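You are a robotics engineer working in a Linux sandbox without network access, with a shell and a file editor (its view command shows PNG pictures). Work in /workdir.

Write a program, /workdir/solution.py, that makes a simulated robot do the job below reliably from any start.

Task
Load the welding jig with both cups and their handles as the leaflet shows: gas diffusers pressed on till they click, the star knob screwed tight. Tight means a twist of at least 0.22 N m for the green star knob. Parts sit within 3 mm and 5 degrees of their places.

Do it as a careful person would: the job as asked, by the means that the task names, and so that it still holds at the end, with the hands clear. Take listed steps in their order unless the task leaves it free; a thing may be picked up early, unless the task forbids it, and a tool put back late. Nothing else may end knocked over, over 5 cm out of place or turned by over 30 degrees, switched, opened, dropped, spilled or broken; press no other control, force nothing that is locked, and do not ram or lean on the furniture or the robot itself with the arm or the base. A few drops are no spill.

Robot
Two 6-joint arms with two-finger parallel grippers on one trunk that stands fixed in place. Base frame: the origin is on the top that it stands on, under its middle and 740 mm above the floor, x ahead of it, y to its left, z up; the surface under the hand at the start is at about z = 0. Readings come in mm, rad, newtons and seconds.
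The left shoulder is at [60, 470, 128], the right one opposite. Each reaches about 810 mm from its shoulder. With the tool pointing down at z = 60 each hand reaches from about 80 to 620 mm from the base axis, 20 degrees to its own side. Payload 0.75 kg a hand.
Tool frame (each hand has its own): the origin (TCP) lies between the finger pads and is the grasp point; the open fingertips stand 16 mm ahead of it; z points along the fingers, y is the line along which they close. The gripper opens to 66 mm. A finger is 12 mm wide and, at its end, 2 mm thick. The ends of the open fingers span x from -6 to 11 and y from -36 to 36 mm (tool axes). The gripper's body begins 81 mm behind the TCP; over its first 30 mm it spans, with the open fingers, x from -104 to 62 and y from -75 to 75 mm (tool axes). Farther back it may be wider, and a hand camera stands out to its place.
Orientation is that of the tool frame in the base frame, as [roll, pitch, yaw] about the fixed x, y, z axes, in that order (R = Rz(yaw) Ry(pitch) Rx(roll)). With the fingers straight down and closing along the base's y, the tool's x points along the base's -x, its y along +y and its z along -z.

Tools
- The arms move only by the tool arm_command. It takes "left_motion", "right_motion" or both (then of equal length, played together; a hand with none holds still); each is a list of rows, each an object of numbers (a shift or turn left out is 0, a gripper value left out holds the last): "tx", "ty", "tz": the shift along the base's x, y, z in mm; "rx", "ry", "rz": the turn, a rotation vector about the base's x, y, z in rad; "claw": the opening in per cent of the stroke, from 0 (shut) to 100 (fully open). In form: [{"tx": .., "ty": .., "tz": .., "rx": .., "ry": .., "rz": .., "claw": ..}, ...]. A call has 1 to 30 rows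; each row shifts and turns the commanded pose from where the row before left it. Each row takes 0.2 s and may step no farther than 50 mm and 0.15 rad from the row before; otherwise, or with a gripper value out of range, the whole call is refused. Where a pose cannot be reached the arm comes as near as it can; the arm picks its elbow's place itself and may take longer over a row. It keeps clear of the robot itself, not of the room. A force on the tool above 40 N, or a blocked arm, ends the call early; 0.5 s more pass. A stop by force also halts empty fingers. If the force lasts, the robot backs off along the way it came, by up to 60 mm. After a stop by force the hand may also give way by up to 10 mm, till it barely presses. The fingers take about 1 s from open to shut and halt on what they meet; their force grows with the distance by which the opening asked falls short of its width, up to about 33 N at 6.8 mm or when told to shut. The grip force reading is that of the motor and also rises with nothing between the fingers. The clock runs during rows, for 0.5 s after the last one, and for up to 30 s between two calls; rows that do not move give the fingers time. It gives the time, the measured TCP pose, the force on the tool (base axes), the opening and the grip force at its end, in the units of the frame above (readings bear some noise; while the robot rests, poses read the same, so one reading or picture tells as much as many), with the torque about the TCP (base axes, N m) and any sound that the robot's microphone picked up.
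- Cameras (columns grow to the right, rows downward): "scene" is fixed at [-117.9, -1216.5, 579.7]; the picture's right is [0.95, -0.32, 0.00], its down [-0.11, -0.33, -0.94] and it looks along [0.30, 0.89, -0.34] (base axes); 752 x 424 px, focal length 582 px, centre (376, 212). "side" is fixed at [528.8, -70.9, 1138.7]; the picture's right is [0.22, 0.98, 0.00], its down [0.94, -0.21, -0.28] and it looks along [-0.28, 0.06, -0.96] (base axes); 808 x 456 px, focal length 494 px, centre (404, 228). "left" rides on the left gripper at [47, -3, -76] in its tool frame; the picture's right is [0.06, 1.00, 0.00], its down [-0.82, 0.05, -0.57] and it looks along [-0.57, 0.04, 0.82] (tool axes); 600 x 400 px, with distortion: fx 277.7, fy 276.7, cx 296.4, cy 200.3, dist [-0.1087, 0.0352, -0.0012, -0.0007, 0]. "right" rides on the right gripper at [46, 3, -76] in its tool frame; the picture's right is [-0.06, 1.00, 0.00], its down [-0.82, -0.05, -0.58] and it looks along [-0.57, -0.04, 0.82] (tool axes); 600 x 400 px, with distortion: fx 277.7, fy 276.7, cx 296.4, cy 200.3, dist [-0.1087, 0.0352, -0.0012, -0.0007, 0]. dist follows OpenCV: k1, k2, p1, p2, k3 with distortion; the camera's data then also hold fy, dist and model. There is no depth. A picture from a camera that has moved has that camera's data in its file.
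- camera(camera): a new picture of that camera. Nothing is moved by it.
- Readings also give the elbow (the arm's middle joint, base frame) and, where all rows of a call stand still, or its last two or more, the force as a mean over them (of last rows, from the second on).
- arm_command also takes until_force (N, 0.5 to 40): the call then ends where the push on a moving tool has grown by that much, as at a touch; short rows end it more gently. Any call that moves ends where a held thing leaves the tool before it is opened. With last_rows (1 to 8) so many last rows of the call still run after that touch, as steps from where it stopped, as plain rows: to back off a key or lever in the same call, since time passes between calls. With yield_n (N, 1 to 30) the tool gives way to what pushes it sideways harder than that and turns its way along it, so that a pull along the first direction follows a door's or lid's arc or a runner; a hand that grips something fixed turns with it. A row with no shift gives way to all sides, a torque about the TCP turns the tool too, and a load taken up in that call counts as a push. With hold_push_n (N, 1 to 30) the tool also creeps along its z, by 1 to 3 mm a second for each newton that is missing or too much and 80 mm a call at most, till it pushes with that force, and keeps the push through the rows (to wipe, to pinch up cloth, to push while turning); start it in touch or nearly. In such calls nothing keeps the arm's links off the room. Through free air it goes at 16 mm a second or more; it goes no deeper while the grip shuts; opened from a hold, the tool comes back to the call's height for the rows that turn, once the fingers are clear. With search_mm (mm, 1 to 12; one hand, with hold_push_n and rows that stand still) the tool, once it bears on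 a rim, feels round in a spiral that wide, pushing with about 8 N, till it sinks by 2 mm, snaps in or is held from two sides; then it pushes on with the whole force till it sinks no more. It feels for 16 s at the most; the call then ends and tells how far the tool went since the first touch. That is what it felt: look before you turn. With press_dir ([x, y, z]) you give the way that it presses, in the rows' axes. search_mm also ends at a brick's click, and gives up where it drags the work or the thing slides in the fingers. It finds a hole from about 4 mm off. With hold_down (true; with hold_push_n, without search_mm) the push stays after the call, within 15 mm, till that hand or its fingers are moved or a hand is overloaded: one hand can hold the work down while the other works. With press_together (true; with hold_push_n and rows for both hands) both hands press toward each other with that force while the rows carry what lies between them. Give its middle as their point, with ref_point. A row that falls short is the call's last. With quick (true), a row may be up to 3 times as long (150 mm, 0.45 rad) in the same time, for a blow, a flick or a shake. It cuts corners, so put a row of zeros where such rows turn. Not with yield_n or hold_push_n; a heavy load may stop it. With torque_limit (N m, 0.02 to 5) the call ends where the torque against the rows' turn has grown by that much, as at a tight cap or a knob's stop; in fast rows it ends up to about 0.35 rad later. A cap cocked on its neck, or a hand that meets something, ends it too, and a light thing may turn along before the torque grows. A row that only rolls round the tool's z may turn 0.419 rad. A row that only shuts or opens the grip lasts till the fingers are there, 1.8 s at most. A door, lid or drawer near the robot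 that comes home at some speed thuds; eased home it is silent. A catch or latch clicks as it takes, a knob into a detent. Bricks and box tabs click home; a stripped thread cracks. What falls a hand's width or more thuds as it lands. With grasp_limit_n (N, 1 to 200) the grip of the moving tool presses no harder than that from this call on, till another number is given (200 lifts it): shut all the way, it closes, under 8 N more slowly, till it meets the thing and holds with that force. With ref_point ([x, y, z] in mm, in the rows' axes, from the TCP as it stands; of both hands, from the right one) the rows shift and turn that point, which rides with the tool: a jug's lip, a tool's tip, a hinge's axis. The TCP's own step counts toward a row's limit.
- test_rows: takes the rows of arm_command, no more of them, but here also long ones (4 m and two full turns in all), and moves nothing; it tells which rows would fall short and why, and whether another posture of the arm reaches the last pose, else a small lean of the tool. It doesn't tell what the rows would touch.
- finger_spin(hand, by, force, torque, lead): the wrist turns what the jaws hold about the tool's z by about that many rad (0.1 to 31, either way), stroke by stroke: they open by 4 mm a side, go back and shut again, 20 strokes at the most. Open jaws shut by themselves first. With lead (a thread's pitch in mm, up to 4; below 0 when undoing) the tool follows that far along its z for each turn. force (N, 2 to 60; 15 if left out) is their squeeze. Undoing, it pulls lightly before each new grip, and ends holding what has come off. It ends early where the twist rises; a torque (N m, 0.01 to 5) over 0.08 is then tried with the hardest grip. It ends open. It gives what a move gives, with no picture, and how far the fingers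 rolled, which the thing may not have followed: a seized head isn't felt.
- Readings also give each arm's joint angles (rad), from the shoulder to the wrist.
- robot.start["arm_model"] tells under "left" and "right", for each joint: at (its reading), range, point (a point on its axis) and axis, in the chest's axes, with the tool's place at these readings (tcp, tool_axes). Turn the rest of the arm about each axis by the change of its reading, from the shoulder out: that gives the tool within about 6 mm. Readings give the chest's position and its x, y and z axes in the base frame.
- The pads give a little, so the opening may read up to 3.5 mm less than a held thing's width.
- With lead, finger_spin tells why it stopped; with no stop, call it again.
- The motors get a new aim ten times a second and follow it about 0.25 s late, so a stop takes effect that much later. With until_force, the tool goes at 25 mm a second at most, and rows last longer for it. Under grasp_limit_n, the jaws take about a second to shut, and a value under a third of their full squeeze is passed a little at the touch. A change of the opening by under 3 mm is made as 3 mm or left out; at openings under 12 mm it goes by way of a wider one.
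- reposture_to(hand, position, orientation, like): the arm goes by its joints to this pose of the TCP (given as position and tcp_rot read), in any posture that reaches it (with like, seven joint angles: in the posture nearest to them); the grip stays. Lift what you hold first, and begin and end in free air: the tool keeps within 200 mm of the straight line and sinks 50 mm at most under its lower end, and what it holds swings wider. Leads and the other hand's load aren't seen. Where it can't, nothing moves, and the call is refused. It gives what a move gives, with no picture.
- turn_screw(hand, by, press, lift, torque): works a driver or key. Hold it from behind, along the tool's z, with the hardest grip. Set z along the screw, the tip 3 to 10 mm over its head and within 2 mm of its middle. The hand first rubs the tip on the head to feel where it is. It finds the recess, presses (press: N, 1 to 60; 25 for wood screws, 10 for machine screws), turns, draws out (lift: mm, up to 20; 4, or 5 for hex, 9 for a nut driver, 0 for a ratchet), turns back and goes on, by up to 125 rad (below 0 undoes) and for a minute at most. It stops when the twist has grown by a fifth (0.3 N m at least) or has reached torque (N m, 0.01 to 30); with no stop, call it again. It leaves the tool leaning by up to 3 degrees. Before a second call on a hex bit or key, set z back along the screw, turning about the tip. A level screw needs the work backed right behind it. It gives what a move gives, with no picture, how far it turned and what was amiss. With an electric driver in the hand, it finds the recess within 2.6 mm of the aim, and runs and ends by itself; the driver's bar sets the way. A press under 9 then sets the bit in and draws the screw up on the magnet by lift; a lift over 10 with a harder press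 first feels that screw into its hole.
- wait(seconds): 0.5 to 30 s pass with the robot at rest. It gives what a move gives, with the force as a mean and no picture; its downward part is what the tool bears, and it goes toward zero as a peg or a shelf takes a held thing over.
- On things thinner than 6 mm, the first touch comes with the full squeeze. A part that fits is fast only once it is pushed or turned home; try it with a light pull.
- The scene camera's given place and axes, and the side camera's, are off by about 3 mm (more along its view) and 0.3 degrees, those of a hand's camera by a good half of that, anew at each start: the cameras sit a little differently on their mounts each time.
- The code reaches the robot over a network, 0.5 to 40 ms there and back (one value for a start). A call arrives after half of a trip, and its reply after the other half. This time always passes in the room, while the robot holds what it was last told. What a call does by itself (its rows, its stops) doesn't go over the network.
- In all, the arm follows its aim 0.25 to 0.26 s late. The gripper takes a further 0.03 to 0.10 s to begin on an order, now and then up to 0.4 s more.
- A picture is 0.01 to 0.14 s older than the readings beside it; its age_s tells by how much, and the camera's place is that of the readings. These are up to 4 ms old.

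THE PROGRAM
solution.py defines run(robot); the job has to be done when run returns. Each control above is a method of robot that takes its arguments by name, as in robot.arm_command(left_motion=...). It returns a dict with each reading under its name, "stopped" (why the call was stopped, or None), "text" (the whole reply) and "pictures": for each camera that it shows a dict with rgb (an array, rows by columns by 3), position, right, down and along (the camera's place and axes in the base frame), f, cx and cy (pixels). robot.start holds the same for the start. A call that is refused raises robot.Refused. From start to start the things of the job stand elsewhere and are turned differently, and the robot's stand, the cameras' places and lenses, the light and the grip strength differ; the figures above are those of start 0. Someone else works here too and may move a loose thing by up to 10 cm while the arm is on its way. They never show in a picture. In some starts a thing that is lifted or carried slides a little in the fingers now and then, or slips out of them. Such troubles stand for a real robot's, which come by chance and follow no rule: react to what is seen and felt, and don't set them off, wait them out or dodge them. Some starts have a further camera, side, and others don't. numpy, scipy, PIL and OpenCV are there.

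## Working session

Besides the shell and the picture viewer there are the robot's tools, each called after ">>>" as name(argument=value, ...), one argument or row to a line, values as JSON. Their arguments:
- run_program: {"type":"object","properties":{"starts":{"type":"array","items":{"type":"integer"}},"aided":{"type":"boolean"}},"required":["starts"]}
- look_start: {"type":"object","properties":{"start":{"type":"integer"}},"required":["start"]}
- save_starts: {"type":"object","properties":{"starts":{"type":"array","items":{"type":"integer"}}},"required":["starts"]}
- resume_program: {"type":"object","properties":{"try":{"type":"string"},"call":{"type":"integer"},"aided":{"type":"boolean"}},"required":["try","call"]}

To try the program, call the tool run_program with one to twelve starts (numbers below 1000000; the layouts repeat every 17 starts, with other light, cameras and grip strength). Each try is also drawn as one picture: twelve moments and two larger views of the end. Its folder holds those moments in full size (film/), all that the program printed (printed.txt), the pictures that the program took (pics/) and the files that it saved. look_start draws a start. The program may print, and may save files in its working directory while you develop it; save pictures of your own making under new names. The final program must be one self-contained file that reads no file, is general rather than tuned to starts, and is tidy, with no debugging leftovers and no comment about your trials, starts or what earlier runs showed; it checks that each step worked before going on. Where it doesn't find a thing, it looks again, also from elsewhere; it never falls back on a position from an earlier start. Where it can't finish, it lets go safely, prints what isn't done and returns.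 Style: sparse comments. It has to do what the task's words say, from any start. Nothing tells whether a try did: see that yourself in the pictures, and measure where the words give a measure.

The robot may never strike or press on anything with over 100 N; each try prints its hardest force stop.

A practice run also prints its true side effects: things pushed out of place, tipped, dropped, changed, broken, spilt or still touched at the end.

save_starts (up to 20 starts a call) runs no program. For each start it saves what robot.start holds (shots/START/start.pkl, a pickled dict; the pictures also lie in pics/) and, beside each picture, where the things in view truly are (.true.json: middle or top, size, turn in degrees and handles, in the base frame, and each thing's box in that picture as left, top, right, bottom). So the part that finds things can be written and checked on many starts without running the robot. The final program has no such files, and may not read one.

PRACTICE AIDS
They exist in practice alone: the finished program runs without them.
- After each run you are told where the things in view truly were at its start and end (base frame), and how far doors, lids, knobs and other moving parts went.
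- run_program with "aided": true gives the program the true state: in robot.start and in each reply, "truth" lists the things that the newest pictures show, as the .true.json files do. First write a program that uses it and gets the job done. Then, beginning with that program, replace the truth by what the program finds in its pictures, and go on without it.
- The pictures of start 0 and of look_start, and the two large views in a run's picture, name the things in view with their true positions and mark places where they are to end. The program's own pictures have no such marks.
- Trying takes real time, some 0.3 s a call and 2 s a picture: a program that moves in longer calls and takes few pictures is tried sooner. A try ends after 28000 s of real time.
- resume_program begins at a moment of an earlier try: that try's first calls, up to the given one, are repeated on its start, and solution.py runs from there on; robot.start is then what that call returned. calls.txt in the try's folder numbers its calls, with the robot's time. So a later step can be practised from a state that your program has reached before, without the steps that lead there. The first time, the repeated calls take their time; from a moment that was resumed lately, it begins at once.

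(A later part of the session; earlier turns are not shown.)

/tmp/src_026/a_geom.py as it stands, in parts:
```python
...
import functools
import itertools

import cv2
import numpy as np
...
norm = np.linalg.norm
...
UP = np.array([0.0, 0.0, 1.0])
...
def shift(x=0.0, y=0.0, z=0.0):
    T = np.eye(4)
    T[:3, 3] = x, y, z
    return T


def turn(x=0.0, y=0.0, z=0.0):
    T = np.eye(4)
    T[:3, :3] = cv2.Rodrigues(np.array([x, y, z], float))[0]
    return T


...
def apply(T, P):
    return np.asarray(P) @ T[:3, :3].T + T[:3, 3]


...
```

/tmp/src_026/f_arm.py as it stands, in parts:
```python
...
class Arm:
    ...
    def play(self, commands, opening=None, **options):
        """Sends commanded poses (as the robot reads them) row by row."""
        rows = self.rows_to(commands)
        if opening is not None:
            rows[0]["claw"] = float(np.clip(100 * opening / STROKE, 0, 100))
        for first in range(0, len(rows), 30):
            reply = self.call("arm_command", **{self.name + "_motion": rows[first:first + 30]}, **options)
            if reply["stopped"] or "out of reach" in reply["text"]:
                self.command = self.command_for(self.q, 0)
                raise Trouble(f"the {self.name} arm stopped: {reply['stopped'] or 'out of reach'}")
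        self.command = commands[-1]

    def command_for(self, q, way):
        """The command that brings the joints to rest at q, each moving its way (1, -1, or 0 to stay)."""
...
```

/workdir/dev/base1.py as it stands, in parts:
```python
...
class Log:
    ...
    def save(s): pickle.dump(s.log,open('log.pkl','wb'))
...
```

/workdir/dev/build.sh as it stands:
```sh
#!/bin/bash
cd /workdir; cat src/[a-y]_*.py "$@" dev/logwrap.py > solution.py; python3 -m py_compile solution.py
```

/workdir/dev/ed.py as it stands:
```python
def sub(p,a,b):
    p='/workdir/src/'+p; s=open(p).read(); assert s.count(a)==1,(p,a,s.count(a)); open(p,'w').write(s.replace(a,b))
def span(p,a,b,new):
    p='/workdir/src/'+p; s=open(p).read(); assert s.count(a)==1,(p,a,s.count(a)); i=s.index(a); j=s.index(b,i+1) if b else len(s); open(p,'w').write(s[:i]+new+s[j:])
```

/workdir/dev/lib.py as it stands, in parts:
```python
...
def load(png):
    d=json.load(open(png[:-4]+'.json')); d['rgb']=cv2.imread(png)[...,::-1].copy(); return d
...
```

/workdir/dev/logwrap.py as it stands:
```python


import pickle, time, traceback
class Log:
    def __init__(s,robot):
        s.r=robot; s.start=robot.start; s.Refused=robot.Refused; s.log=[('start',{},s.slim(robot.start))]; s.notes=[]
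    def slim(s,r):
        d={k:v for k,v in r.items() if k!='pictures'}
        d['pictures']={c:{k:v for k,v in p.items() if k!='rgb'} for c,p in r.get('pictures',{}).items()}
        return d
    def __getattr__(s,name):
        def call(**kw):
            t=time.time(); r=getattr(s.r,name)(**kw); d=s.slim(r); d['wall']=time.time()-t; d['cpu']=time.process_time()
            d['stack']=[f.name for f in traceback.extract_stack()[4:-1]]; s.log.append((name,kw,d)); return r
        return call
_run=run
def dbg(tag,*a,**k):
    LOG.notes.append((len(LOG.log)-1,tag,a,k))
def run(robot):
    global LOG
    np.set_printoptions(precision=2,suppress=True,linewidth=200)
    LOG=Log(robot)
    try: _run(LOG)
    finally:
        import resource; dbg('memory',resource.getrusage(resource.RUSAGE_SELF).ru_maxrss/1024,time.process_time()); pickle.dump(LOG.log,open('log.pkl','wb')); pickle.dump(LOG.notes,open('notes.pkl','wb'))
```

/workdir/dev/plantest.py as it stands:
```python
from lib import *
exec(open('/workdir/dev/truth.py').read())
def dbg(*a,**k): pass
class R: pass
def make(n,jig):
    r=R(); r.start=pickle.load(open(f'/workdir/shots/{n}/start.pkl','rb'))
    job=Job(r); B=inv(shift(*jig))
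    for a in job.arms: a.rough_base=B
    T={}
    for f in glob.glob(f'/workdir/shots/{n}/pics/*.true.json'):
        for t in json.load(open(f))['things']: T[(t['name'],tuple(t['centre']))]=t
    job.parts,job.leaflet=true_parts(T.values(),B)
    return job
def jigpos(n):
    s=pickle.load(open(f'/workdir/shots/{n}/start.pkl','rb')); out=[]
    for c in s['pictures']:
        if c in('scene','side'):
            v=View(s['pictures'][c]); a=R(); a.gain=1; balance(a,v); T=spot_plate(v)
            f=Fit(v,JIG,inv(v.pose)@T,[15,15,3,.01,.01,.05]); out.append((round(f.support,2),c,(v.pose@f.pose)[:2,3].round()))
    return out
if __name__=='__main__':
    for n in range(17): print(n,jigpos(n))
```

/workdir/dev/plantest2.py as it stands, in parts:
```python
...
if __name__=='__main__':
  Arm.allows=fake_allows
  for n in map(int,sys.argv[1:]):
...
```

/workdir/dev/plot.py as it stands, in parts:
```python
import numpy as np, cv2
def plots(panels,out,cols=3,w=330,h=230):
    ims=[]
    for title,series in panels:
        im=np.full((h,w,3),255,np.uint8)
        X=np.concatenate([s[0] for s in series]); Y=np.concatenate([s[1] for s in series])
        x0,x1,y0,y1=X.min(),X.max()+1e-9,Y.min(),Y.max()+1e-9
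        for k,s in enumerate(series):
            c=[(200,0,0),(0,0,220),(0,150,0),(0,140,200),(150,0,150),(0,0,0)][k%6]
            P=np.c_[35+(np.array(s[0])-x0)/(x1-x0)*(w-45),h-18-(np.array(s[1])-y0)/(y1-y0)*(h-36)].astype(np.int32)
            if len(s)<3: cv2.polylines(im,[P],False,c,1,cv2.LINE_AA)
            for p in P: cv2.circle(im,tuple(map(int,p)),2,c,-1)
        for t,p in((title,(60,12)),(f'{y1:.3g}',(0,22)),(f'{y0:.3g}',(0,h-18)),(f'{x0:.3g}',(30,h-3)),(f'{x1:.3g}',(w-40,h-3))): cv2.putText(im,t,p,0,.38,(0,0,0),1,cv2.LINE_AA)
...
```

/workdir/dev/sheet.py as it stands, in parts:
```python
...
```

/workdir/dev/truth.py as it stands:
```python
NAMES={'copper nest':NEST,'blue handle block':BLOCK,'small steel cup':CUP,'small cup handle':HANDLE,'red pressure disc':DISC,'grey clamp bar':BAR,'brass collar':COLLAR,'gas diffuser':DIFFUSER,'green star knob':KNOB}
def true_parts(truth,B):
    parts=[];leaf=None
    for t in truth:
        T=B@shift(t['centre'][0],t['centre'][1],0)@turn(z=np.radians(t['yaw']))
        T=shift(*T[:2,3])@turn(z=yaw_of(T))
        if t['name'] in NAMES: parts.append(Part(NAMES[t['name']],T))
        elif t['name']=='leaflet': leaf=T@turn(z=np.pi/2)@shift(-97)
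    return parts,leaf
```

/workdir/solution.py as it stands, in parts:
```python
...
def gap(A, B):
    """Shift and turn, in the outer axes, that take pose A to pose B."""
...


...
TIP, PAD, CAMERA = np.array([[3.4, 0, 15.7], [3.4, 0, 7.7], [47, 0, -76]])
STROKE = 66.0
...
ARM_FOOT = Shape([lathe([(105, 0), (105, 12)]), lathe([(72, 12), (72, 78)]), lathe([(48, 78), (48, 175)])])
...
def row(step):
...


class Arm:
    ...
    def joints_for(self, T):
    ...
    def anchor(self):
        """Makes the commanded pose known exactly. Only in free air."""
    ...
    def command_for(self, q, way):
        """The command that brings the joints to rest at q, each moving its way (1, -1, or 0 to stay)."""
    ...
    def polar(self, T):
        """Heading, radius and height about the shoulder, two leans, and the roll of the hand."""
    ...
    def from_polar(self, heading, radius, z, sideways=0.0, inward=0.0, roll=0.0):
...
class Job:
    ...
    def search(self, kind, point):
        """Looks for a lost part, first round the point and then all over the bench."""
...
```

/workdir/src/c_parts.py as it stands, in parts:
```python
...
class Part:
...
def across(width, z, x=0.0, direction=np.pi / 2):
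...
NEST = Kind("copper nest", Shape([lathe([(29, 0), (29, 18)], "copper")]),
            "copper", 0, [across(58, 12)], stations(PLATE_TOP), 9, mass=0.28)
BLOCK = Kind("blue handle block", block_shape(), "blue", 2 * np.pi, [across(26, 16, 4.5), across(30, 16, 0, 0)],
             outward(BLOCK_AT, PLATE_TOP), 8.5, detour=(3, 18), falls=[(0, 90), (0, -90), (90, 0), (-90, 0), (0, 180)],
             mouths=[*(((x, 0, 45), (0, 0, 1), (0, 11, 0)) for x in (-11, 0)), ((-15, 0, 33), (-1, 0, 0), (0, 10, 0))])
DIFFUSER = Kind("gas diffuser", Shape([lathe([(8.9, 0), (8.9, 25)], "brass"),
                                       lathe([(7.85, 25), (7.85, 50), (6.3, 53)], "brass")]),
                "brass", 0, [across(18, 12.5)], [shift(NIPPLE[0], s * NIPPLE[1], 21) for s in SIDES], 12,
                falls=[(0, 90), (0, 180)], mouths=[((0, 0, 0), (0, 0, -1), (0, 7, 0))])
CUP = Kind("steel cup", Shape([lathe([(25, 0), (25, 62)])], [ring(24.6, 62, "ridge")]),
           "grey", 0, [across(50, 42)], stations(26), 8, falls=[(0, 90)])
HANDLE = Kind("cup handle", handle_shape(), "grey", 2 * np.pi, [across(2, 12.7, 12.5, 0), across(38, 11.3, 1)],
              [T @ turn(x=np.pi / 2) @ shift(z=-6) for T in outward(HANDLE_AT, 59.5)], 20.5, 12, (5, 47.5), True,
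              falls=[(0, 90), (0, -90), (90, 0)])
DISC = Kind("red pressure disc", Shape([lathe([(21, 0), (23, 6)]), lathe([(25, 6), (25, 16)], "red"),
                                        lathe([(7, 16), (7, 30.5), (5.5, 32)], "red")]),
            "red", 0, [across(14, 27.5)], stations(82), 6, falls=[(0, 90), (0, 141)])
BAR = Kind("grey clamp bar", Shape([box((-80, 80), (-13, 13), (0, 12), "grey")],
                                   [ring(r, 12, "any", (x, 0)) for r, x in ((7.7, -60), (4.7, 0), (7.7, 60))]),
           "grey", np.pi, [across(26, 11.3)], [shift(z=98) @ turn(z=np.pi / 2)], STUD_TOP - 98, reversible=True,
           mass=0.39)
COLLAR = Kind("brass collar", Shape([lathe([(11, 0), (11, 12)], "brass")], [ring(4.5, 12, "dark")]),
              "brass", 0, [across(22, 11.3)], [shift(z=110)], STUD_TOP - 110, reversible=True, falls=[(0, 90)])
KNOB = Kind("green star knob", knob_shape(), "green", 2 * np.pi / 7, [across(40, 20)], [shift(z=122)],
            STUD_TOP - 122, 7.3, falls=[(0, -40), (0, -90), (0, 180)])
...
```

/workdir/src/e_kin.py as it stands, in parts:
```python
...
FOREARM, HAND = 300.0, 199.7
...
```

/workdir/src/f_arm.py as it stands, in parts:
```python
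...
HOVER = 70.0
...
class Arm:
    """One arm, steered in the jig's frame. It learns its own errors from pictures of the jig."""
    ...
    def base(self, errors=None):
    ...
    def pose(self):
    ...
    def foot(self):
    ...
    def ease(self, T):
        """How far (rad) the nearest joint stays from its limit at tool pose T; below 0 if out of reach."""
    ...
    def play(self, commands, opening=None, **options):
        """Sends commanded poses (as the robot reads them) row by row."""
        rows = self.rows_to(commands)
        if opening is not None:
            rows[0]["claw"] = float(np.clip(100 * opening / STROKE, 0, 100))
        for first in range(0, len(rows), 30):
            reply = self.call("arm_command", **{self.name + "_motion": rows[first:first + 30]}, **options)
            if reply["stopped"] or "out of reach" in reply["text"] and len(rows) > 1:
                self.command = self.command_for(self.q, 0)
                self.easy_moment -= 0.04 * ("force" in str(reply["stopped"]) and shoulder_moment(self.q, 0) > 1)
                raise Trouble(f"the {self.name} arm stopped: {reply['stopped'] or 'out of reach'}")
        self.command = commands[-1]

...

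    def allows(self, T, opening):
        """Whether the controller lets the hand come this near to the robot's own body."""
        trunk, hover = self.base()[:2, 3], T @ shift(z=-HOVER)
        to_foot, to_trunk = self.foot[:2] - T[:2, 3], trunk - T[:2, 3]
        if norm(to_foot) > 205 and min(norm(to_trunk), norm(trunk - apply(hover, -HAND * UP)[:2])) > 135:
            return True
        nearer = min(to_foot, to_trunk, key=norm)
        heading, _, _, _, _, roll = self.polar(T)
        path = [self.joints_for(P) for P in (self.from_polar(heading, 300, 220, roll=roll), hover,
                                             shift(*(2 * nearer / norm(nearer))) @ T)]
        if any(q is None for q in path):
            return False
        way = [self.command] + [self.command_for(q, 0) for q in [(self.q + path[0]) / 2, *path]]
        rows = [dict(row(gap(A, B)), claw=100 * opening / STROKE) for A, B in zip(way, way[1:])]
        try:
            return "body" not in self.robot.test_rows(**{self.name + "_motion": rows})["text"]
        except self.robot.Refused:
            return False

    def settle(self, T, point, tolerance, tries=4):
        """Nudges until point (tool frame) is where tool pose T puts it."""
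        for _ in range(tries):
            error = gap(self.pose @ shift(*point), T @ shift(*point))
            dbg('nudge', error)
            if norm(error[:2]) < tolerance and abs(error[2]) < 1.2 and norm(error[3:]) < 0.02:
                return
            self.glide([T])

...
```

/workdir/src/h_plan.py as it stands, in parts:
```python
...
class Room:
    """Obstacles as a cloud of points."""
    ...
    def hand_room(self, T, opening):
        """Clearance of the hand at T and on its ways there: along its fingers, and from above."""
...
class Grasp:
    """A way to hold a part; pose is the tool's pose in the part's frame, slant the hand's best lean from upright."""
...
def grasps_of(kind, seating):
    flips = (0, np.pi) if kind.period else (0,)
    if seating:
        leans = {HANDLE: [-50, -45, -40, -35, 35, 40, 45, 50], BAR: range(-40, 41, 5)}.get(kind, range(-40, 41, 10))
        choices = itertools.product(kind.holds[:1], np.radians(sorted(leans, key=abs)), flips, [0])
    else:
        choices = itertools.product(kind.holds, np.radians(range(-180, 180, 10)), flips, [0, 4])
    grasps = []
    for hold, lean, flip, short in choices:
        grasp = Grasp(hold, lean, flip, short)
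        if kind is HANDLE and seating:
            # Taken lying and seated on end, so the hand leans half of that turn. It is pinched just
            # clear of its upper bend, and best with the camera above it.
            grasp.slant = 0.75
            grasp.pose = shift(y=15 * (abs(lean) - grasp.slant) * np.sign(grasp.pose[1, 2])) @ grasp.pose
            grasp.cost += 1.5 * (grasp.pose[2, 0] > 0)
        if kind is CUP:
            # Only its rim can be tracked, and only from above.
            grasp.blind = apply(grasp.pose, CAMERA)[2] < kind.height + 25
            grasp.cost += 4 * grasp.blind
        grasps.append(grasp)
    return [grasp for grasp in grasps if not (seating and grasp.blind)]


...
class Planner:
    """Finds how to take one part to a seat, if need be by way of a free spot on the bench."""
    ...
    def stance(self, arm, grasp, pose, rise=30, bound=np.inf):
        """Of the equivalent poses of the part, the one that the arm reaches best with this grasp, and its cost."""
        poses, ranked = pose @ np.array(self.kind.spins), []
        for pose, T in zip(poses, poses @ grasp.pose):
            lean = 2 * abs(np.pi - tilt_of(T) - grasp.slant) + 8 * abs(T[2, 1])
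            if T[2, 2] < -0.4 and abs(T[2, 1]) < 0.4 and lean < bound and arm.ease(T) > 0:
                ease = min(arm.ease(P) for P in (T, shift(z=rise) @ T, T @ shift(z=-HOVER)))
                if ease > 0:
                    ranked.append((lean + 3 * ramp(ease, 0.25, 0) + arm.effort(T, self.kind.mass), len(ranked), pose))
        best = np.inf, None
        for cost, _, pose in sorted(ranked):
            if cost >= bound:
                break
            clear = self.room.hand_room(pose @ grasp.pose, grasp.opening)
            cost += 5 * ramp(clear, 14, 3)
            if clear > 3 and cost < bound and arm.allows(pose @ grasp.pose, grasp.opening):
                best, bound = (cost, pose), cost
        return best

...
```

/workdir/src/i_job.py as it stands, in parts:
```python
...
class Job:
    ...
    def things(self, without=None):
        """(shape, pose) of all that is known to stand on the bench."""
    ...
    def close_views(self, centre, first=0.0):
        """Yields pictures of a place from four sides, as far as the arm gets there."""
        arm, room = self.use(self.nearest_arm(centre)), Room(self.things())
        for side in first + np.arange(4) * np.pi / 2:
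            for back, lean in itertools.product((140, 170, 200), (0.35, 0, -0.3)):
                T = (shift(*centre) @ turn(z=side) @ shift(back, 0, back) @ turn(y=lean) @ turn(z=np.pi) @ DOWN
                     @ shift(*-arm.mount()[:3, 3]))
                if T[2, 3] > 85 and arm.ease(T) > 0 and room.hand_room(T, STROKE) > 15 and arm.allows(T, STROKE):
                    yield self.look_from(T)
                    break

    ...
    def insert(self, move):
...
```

```bash
cd /workdir/dev; export OMP_NUM_THREADS=1; cat > bodyfit3.py <<'EOF'
from lib import *
from scipy.optimize import least_squares
rows=pickle.load(open('/tmp/body2.pkl','rb'))
ok=np.array([r[0] for r in rows]); O=np.array([r[1] for r in rows]); T=np.array([r[2] for r in rows])
def dist(p,T,O):
    out=[]
    for x,y,k,z,z2,lo,hi,r in p.reshape(-1,8):
        for s in (1,-1):
            for zz in np.linspace(z,z2,5):
                P=np.einsum('nij,nj->ni',T[:,:3,:3],np.c_[np.full(len(O),x),s*(y+k*O/100),np.full(len(O),zz)])+T[:,:3,3]
                out.append(norm(P-np.c_[0*O,0*O,np.clip(P[:,2],min(lo,hi),max(lo,hi))],axis=1)-r)
    return np.min(out,0)
def res(p):
    d=dist(p,T,O); return np.where(ok,np.minimum(d+3,0),d)
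if __name__=='__main__':
    rng=np.random.default_rng(0); best=None
    for K in (2,3):
      for t in range(8):
        p=np.concatenate([[rng.normal()*10,rng.uniform(0,20),rng.uniform(0,50),rng.uniform(-150,-60),rng.uniform(-60,0),rng.uniform(0,40),rng.uniform(30,140),rng.uniform(110,140)] for _ in range(K)])
        s=least_squares(res,p,loss='soft_l1',f_scale=2,max_nfev=60)
        if best is None or s.cost<best.cost: best=s
      print(K,best.cost,np.percentile(abs(best.fun[~ok]),[50,90,99]),np.percentile(abs(best.fun[ok]),[90,99])); print(best.x.reshape(-1,8).round())
    np.save('/workdir/dev/body.npy',best.x)
EOF
python3 bodyfit3.py
```

```text
2 3989.5569192385883 [ 4.5  12.29 16.06] [ 2.55 11.99]
[[  -2.  -42.   96. -162.   53.   39.  106.  125.]
 [  -5.   22.   10. -101.  -70.   15.    6.  171.]]
3 3413.402098690402 [ 3.58 11.37 16.68] [ 1.08 11.34]
[[  -7.   28.    8.  -90.  -72.   14.   15.  168.]
 [   4.   -1.   16. -110.   35.   54.   98.  129.]
 [ -48. -169.  369. -259.   15.   79.  268.   69.]]
```

```bash
cd /workdir/dev; export OMP_NUM_THREADS=1; cat > nearfoot.py <<'EOF'
from plantest import *
import lib
from bodyfit3 import dist
P=np.load('/workdir/dev/body.npy')
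job=make(2,(210,0)); arm=job.arms[0]; job.parts=[]
def margin(T,o): return dist(P,(shift(*-arm.foot[:2])@T)[None],np.array([o]))[0]
Arm.allows=lambda s,T,o: True
room=Room(job.things())
def best(kind,pose,grasps):
    part=Part(kind,pose); pl=Planner(job.arms,room,part,kind.seats); out=[]
    for g in grasps:
        for sp in kind.spins:
            T=pose@sp@g.pose
            if T[2,2]<-0.4 and abs(T[2,1])<0.4 and min(arm.ease(Q) for Q in (T,shift(z=30)@T,T@shift(z=-HOVER)))>0: out.append((margin(T,g.opening),len(out),T,g))
    for m,_,T,g in sorted(out,reverse=True):
        if room.hand_room(T,g.opening)>3: return m
    return -99
if __name__=='__main__':
  for kind,extra in (BLOCK,None),(BLOCK,across(26,37,3)),(HANDLE,None),(DIFFUSER,None),(COLLAR,None),(DISC,None),(NEST,None),(CUP,None),(KNOB,None),(BAR,None):
    gs=grasps_of(kind,False) if extra is None else [Grasp(extra,l,f,s) for l in np.radians(range(-180,180,10)) for f in (0,np.pi) for s in (0,4)]
    for r in (107+kind.radius*(.3 if kind is BAR else 1)+np.array([0,12,30])):
        print(kind.name,extra is not None,'%.0f'%r,[round(best(kind,shift(*arm.foot[:2])@turn(z=-1.0)@shift(r)@turn(z=a),gs)) for a in np.radians(range(0,180,15) if kind.period>1 else [0])],flush=True)
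EOF
python3 nearfoot.py
```

```text
blue handle block False 127 [8, 7, 5, 2, 1, 2, 4, 2, 1, -4, -5, -1]
blue handle block False 139 [19, 18, 16, 13, 12, 14, 15, 14, 12, 9, 8, 10]
blue handle block False 157 [36, 34, 32, 28, 28, 30, 32, 30, 28, 24, 24, 26]
blue handle block True 127 [3, 1, -1, -2, -5, -12, -25, -16, -8, -7, -6, -5]
blue handle block True 139 [14, 13, 11, 8, 6, -3, -16, -7, 3, 4, 6, 7]
blue handle block True 157 [32, 30, 29, 25, 23, 11, -3, 8, 19, 21, 24, 25]
cup handle False 131 [10, 8, 4, 12, 12, 12, 9, 6, 1, -3, 3, 6]
cup handle False 143 [21, 19, 15, 23, 22, 23, 20, 17, 12, 11, 13, 18]
cup handle False 161 [38, 36, 31, 39, 39, 39, 36, 33, 27, 27, 29, 34]
gas diffuser False 116 [-6]
gas diffuser False 128 [6]
gas diffuser False 146 [23]
brass collar False 118 [-3]
brass collar False 130 [8]
brass collar False 148 [25]
red pressure disc False 132 [5]
red pressure disc False 144 [17]
red pressure disc False 162 [35]
copper nest False 136 [14]
copper nest False 148 [25]
copper nest False 166 [41]
steel cup False 132 [4]
steel cup False 144 [15]
steel cup False 162 [33]
green star knob False 128 [4]
green star knob False 140 [15]
green star knob False 158 [32]
grey clamp bar False 131 [10, 8, 5, 2, -7, -22, -99, -22, -7, 2, 5, 8]
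grey clamp bar False 143 [21, 19, 15, 13, 3, -13, -29, -13, 3, 13, 15, 19]
grey clamp bar False 161 [37, 36, 32, 30, 19, 3, -14, 3, 19, 30, 32, 36]
```

```bash
cd /workdir; cat > dev/footexp.py <<'EOF'


def run(robot):
    import re
    job=Job(robot); arm=job.arms[0]; arm.anchor(); arm.errors[4]=np.radians(-1.9)
    room=Room([(ARM_FOOT,shift(*arm.foot[:2]))]); out=[]
    pose=shift(84,336)@turn(z=np.radians(50))
    def margin(T,opening):
        to=arm.foot[:2]-T[:2,3]; to/=norm(to); heading,*_,roll=arm.polar(T)
        path=[arm.joints_for(P) for P in (arm.from_polar(heading,300,220,roll=roll),shift(*(-25*to))@T,shift(*(25*to))@T)]
        if any(q is None for q in path): return -99
        way=[arm.command]+[arm.command_for(q,0) for q in [(arm.q+path[0])/2,*path]]
        text=robot.test_rows(left_motion=[dict(row(gap(A,B)),claw=100*opening/STROKE) for A,B in zip(way,way[1:])])['text']
        m=re.search(r"\(row 4: the arm would meet the robot's body; short by ([\d.]+)",text)
        return 25-float(m.group(1)) if m else -50 if 'short' in text else 25
    for hold in [((4.5,0,16),np.pi/2,26),((4.5,0,37),np.pi/2,26),((0,0,16),0,30),((0,0,37),0,30)]:
        for lean in range(-60,61,10):
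            for flip in 0,np.pi:
                for tilt,extra in (0,14),(0,6),(.2,14),(-.2,14):
                    g=Grasp(hold,np.radians(lean),flip); T=pose@g.pose@shift(*PAD)@turn(x=tilt)@shift(*-PAD); o=g.width+extra
                    if min(arm.ease(Q) for Q in (T,shift(z=30)@T,T@shift(z=-HOVER)))>0 and room.hand_room(T,o)>3:
                        out.append((hold[0][2],hold[2],lean,round(flip),tilt,extra,margin(T,o),round(room.hand_room(T,o))))
    import pickle; pickle.dump(out,open('foot.pkl','wb'))
EOF
cat src/[a-y]_*.py dev/footexp.py > solution.py
```

```text
(no output)
```

>>> run_program(
  starts=[87],
  aided=true,
)

```text
start 87: the program ran to its end; ended at 9 s after 184 calls; force stops 0; side effects: none; picture: runs/042_start87/film.png
truly, at the start (base frame, mm): copper nest middle [57.0, 179.0, 9.0], turned 48.0 degrees; blue handle block middle [84.0, 336.0, 23.0], turned 50.0 degrees; small steel cup middle [204.0, 275.0, 31.0], turned -83.0 degrees; small cup handle middle [306.0, 184.0, 6.0], turned 52.0 degrees; red pressure disc middle [373.0, 395.0, 16.0], turned -9.0 degrees; copper nest middle [29.0, -327.0, 9.0], turned 87.0 degrees; blue handle block middle [401.0, 12.0, 23.0], turned -25.0 degrees; small steel cup middle [493.0, -369.0, 31.0], turned -87.0 degrees; small cup handle middle [337.0, -317.0, 6.0], turned -99.0 degrees; red pressure disc middle [264.0, -391.0, 16.0], turned -27.0 degrees; grey clamp bar middle [165.0, -244.0, 6.0], turned -112.0 degrees; brass collar middle [90.0, 7.0, 6.0], turned -107.0 degrees; gas diffuser middle [376.0, 230.0, 27.0], turned 136.0 degrees; gas diffuser middle [250.0, -194.0, 27.0], turned -76.0 degrees; green star knob middle [393.0, -110.0, 12.0],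 turned 101.0 degrees; leaflet middle [549.0, 81.0, 133.0], turned -93.0 degrees
truly, at the end (base frame, mm): copper nest middle [57.0, 179.0, 9.0], turned 48.0 degrees; blue handle block middle [84.0, 336.0, 23.0], turned 50.0 degrees; small steel cup middle [204.0, 275.0, 31.0], turned -83.0 degrees; small cup handle middle [306.0, 184.0, 6.0], turned 52.0 degrees; red pressure disc middle [373.0, 395.0, 16.0], turned -9.0 degrees; copper nest middle [29.0, -327.0, 9.0], turned 87.0 degrees; blue handle block middle [401.0, 12.0, 23.0], turned -25.0 degrees; small steel cup middle [493.0, -369.0, 31.0], turned -87.0 degrees; small cup handle middle [337.0, -317.0, 6.0], turned -99.0 degrees; red pressure disc middle [264.0, -391.0, 16.0], turned -27.0 degrees; grey clamp bar middle [165.0, -244.0, 6.0], turned -112.0 degrees; brass collar middle [90.0, 7.0, 6.0], turned -107.0 degrees; gas diffuser middle [376.0, 230.0, 27.0], turned 136.0 degrees; gas diffuser middle [250.0, -194.0, 27.0], turned -76.0 degrees; green star knob middle [393.0, -110.0, 12.0], turned 101.0 degrees; leaflet middle [549.0, 81.0, 133.0], turned -93.0 degrees
```

```bash
cd /workdir; dev/build.sh; python3 - <<'EOF'
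import pickle,collections
o=pickle.load(open('/workdir/runs/042_start87/foot.pkl','rb'))
d=collections.defaultdict(dict)
for z,w,lean,flip,tilt,extra,m,c in o: d[(w,flip,lean,z)][(tilt,extra)]=(m,c)
for k in sorted(d): print(k,[d[k].get(x,('-',))[0] for x in ((0,14),(0,6),(.2,14),(-.2,14))],d[k].get((0,14),(0,'-'))[1])
EOF
```

```text
(26, 0, -20, 16) ['-', '-', -50, '-'] -
(26, 0, -20, 37) ['-', '-', -50, '-'] -
(26, 0, -10, 16) ['-', '-', -50, '-'] -
(26, 0, -10, 37) ['-', '-', -25.0, '-'] -
(26, 0, 0, 16) [-50, -50, -26.0, '-'] 6
(26, 0, 0, 37) [-50, -50, -20.0, -50] 12
(26, 0, 10, 16) [-50, -50, -19.0, -50] 5
(26, 0, 10, 37) [-26.0, -26.0, -16.0, -50] 17
(26, 0, 20, 16) [-24.0, -24.0, -12.0, -50] 5
(26, 0, 20, 37) [-20.0, -20.0, -9.0, -50] 20
(26, 0, 30, 16) [-15.0, -15.0, -6.0, -26.0] 6
(26, 0, 30, 37) [-14.0, -14.0, -7.0, -25.0] 20
(26, 0, 40, 16) [-8.0, -8.0, -4.0, -19.0] 5
(26, 0, 40, 37) [-9.0, -9.0, -6.0, -19.0] 20
(26, 0, 50, 37) [-11.0, -11.0, -8.0, -12.0] 20
(26, 3, -60, 37) [-10.0, -10.0, '-', -8.0] 19
(26, 3, -50, 16) [-8.0, -8.0, '-', -5.0] 6
(26, 3, -50, 37) [-9.0, -9.0, '-', -8.0] 20
(26, 3, -40, 16) [-13.0, -13.0, '-', -5.0] 5
(26, 3, -40, 37) [-13.0, -13.0, '-', -8.0] 20
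(26, 3, -30, 16) [-20.0, -20.0, '-', -9.0] 6
(26, 3, -30, 37) [-20.0, -20.0, -50, -10.0] 20
(26, 3, -20, 16) [-26.0, -26.0, -50, -16.0] 5
(26, 3, -20, 37) [-26.0, -26.0, -50, -14.0] 20
(26, 3, -10, 16) [-50, -50, '-', -23.0] 5
(26, 3, -10, 37) [-50, -50, -50, -19.0] 17
(26, 3, 0, 16) [-50, -50, '-', -50] 6
(26, 3, 0, 37) [-50, -50, '-', -25.0] 10
(26, 3, 10, 16) ['-', '-', '-', -50] -
(26, 3, 10, 37) ['-', '-', '-', -50] -
(26, 3, 20, 16) ['-', '-', '-', -50] -
(26, 3, 20, 37) ['-', '-', '-', -50] -
(30, 0, -60, 37) ['-', '-', 6.0, '-'] -
(30, 0, -50, 16) [4.0, 4.0, 9.0, '-'] 8
(30, 0, -50, 37) [1.0, 1.0, 5.0, '-'] 20
(30, 0, -40, 16) [1.0, 1.0, 6.0, '-'] 7
(30, 0, -40, 37) [0.0, 0.0, 3.0, '-'] 20
(30, 0, -30, 16) [-5.0, -5.0, 3.0, '-'] 8
(30, 0, -30, 37) [-5.0, -5.0, 2.0, '-'] 20
(30, 0, -20, 16) [-13.0, -13.0, -4.0, '-'] 9
(30, 0, -20, 37) [-11.0, -11.0, -2.0, '-'] 20
(30, 0, -10, 16) [-23.0, -23.0, -12.0, '-'] 10
(30, 0, -10, 37) [-18.0, -18.0, -7.0, '-'] 14
(30, 0, 0, 16) [-50, -50, -20.0, '-'] 9
(30, 0, 0, 37) [-25.0, -25.0, -13.0, '-'] 13
(30, 0, 10, 16) ['-', '-', -50, '-'] -
(30, 0, 10, 37) [-50, -50, -21.0, '-'] 4
(30, 3, -10, 16) ['-', '-', '-', -26.0] -
(30, 3, -10, 37) [-26.0, -26.0, '-', -16.0] 6
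(30, 3, 0, 16) [-50, -50, -50, -17.0] 9
(30, 3, 0, 37) [-19.0, -19.0, -50, -10.0] 18
(30, 3, 10, 16) [-19.0, -19.0, -26.0, -8.0] 10
(30, 3, 10, 37) [-13.0, -13.0, -25.0, -4.0] 20
(30, 3, 20, 16) [-10.0, -10.0, -18.0, 1.0] 9
(30, 3, 20, 37) [-5.0, -5.0, -16.0, 1.0] 20
(30, 3, 30, 16) [-1.0, -1.0, -11.0, 4.0] 8
(30, 3, 30, 37) [0.0, 0.0, -9.0, 2.0] 20
(30, 3, 40, 16) [3.0, 3.0, -3.0, 6.0] 7
(30, 3, 40, 37) [0.0, 0.0, -4.0, 3.0] 20
(30, 3, 50, 37) [2.0, 2.0, -1.0, 3.0] 20
```

```bash
cd /workdir/dev; export OMP_NUM_THREADS=1; python3 - <<'EOF'
import pickle,glob,numpy as np,re
L=pickle.load(open('/workdir/runs/041_start87/log.pkl','rb'))
for i in range(349,357):
    n,kw,r=L[i]
    if n=='arm_command':
        R=np.array([[x.get(k,0) for k in('tx','ty','tz')] for x in kw['left_motion']]); print(i,r['left_position'],R.sum(0).round(1),R.round(1).tolist() if len(R)<9 else '')
    elif n=='reposture_to': print(i,kw['position'],r['left_position'])
for f in sorted(glob.glob('/workdir/runs/0[2-4]*/log.pkl')):
    L=pickle.load(open(f,'rb'))
    for i,(n,kw,r) in enumerate(L):
        if n=='arm_command' and 'out of reach' in r['text']:
            side='left' if 'left_motion' in kw else 'right'
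            print(f[14:26],i,len(kw[side+'_motion']),r.get('stack',[])[3:7],re.search('out of reach.*',r['text'])[0][45:200])
EOF
```

```text
349 [110.6, 321.4, 93.9] [-102.   210.9  -21.9] 
351 [105.4, 324.4, 76.8] [ -5.1   3.5 -18.2] [[-4.4, 3.3, -12.0], [-2.4, 1.7, -8.8], [0.0, 0.0, 0.0], [0.0, 0.0, 0.0], [1.7, -1.5, 2.6]]
353 [93.9, 334.5, 35.0] [-13.  11. -46.] [[-4.5, 3.6, -11.5], [-2.5, 2.3, -9.1], [-2.5, 2.3, -9.1], [-2.5, 2.3, -9.1], [-2.5, 2.3, -9.1], [0.0, 0.0, 0.0], [0.0, 0.0, 0.0], [1.7, -1.9, 2.0]]
354 [93.7, 334.7, 34.9] [0. 0. 0.] [[0.0, 0.0, 0.0]]
355 [109.9, 322.7, 94.4] [ 16.7 -13.6  61.7] [[4.9, -4.3, 14.6], [3.4, -2.7, 12.5], [3.4, -2.6, 12.5], [3.4, -2.6, 12.5], [3.3, -2.6, 12.5], [0.0, 0.0, 0.0], [0.0, 0.0, 0.0], [-1.6, 1.3, -2.9]]
356 [109.9, 322.7, 98.4] [108.8, 324.7, 95.2]
021_start36/ 377 8 ['carry_out', 'pick', 'line', 'glide'] n: row 5 (row 5: the arm would meet the robot's body; short by 4.0 mm and 0.0 rad)
024_start17/ 285 8 ['let_go', 'withdraw', 'glide', 'follow'] n: row 3 (row 3: the arm would meet the robot's body; short by 7.0 mm and 0.0 rad)
027_start42/ 578 1 ['tighten', 'grip', 'play', 'call'] n: row 1 (row 1: the arm can't take that pose from this posture; short by 0.0 mm and 0.052 rad)
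041_start76/ 515 1 ['tighten', 'grip', 'play', 'call'] n: row 1 (row 1: the arm can't take that pose from this posture; short by 0.0 mm and 0.052 rad)
041_start87/ 353 8 ['carry_out', 'pick', 'line', 'glide'] n: row 5 (row 5: the arm would meet the robot's body; short by 4.0 mm and 0.0 rad)
```

```bash
cd /workdir/dev; export OMP_NUM_THREADS=1; cat > /tmp/e1.py <<'EOF'
import sys; sys.path.insert(0,'/workdir/dev')
from ed import *
sub('f_arm.py','''            if reply["stopped"] or "out of reach" in reply["text"] and len(rows) > 1:
                self.command = self.command_for(self.q, 0)
''','''            if reply["stopped"] or "out of reach" in reply["text"]:
                self.command = self.command_for(self.q, 0)
                miss = gap(self.command, commands[-1])
                if not reply["stopped"] and norm(miss[:3]) < 6 and norm(miss[3:]) < 0.1:
                    return
''')
span('f_arm.py','    def allows(self, T, opening):','    def settle(self','''    def crowding(self, T, opening):
        """A cost for coming this near to the robot's own body; infinite where the controller would not allow it."""
        trunk, hover = self.base()[:2, 3], T @ shift(z=-HOVER)
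        to_foot, to_trunk = self.foot[:2] - T[:2, 3], trunk - T[:2, 3]
        if norm(to_foot) > 205 and min(norm(to_trunk), norm(trunk - apply(hover, -HAND * UP)[:2])) > 135:
            return 0.0
        nearer = min(to_foot, to_trunk, key=norm)
        heading, _, _, _, _, roll = self.polar(T)
        ever_nearer = [shift(*(step * nearer / norm(nearer))) @ T for step in (-2, 3, 8)]
        path = [self.joints_for(P) for P in (self.from_polar(heading, 300, 220, roll=roll), hover, *ever_nearer)]
        if any(q is None for q in path):
            return np.inf
        way = [self.command] + [self.command_for(q, 0) for q in [(self.q + path[0]) / 2, *path]]
        rows = [dict(row(gap(A, B)), claw=100 * opening / STROKE) for A, B in zip(way, way[1:])]
        try:
            text = self.robot.test_rows(**{self.name + "_motion": rows})["text"]
        except self.robot.Refused:
            return np.inf
        short = re.search(r"row (\\d+): [^;]*body", text)
        return {"6": 1.5, "5": 4.0}.get(short[1], np.inf) if short else 0.0

''')
sub('a_geom.py','import itertools\n','import itertools\nimport re\n')
sub('h_plan.py','''            if clear > 3 and cost < bound and arm.allows(pose @ grasp.pose, grasp.opening):
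                best, bound = (cost, pose), cost
''','''            if clear > 3 and cost < bound:
                cost += arm.crowding(pose @ grasp.pose, grasp.opening)
                if cost < bound:
                    best, bound = (cost, pose), cost
''')
sub('h_plan.py','''        choices = itertools.product(kind.holds, np.radians(range(-180, 180, 10)), flips, [0, 4])
''','''        shorts = [0, 5, 11] if kind is BLOCK else [0, 4]
        choices = itertools.product(kind.holds, np.radians(range(-180, 180, 10)), flips, shorts)
''')
sub('i_job.py','and arm.allows(T, STROKE):','and not arm.crowding(T, STROKE):')
EOF
cat ed.py; python3 /tmp/e1.py; grep -n "allows\|def settle" ../src/*.py; sed -i 's/Arm.allows=fake_allows/Arm.crowding=lambda *a: 0 if fake_allows(*a) else np.inf/' plantest2.py; python3 - <<'EOF'
import pickle,glob,re,collections
c=collections.Counter()
for f in sorted(glob.glob('/workdir/runs/0[34]*/log.pkl')):
    for n,kw,r in pickle.load(open(f,'rb')):
        if n=='test_rows': c[re.sub(r'[-\d.]+(, )?','',r['text'])]+=1
for k,v in c.most_common(): print(v,k[:330])
EOF
python3 plantest2.py 2 13
```

```text
def sub(p,a,b):
    p='/workdir/src/'+p; s=open(p).read(); assert s.count(a)==1,(p,a,s.count(a)); open(p,'w').write(s.replace(a,b))
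def span(p,a,b,new):
    p='/workdir/src/'+p; s=open(p).read(); assert s.count(a)==1,(p,a,s.count(a)); i=s.index(a); j=s.index(b,i+1) if b else len(s); open(p,'w').write(s[:i]+new+s[j:])
../src/f_arm.py:271:    def settle(self, T, point, tolerance, tries=4):
1930 every row is in reach
421 right hand would fall short: row  (row : the arm would meet the robot's body; short by  mm and  rad; no clear posture reaches the last pose from here; it does with the tool turned by [] rad about the base axes)
393 left hand would fall short: row  (row : the arm would meet the robot's body; short by  mm and  rad; no clear posture reaches the last pose from here; it does with the tool turned by [] rad about the base axes)
88 left hand would fall short: row  (row : the arm would meet the robot's body; short by  mm and  rad; no clear posture reaches the last pose from here)
73 right hand would fall short: row  (row : the arm would meet the other arm; short by  mm and  rad; no clear posture reaches the last pose from here; it does with the tool turned by [] rad about the base axes)
71 right hand would fall short: row  (row : the arm would meet the robot's body; short by  mm and  rad; no clear posture reaches the last pose from here)
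25 right hand would fall short: row  (row : the arm would meet the other arm; short by  mm and  rad; another posture of the arm reaches the last pose)
25 right hand would fall short: row  (row : the arm would meet the robot's body; short by  mm and  rad; another posture of the arm reaches the last pose)
8 right hand would fall short: row  (row : the arm would meet the other arm; short by  mm and  rad; no clear posture reaches the last pose from here)
7 left hand would fall short: row  (row : the arm would meet the other arm; short by  mm and  rad; another posture of the arm reaches the last pose)
6 left hand would fall short: row  (row : the arm would meet the robot's body; short by  mm and  rad; another posture of the arm reaches the last pose)
5 left hand would fall short: row  (row : the arm would meet the other arm; short by  mm and  rad; no clear posture reaches the last pose from here; it does with the tool turned by [] rad about the base axes)
 2 ne: r1.0[0.29 0.97] l1.0[0.70 0.96] bl: l4.0 l8.6>(-146,-122) r1.1 di: r1.7 l1.8 cu: l0.1 r0.1 ha: r3.1 l4.2 di: r0.0 l0.0 ba: r0.1[0.54 1.19] co: r4.2 kn: r0.8 0.34 29s
13 ne: r0.9[1.13 0.79] l2.8[1.06 1.29] bl: r0.6 l2.7 di: r1.6 l6.1 cu: r0.4 r2.1 ha: l3.8 r5.4>(78,-238) r2.1 di: r0.0 r1.4 ba: l12.9>(-146,272)[1.35 1.09] r3.6[1.30 0.76] co: r2.4 kn: r0.1 0.67 23s
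```

```bash
cd /workdir; dev/build.sh; python3 -c "import ast;ast.parse(open('solution.py').read())"
```

```text
(no output)
```

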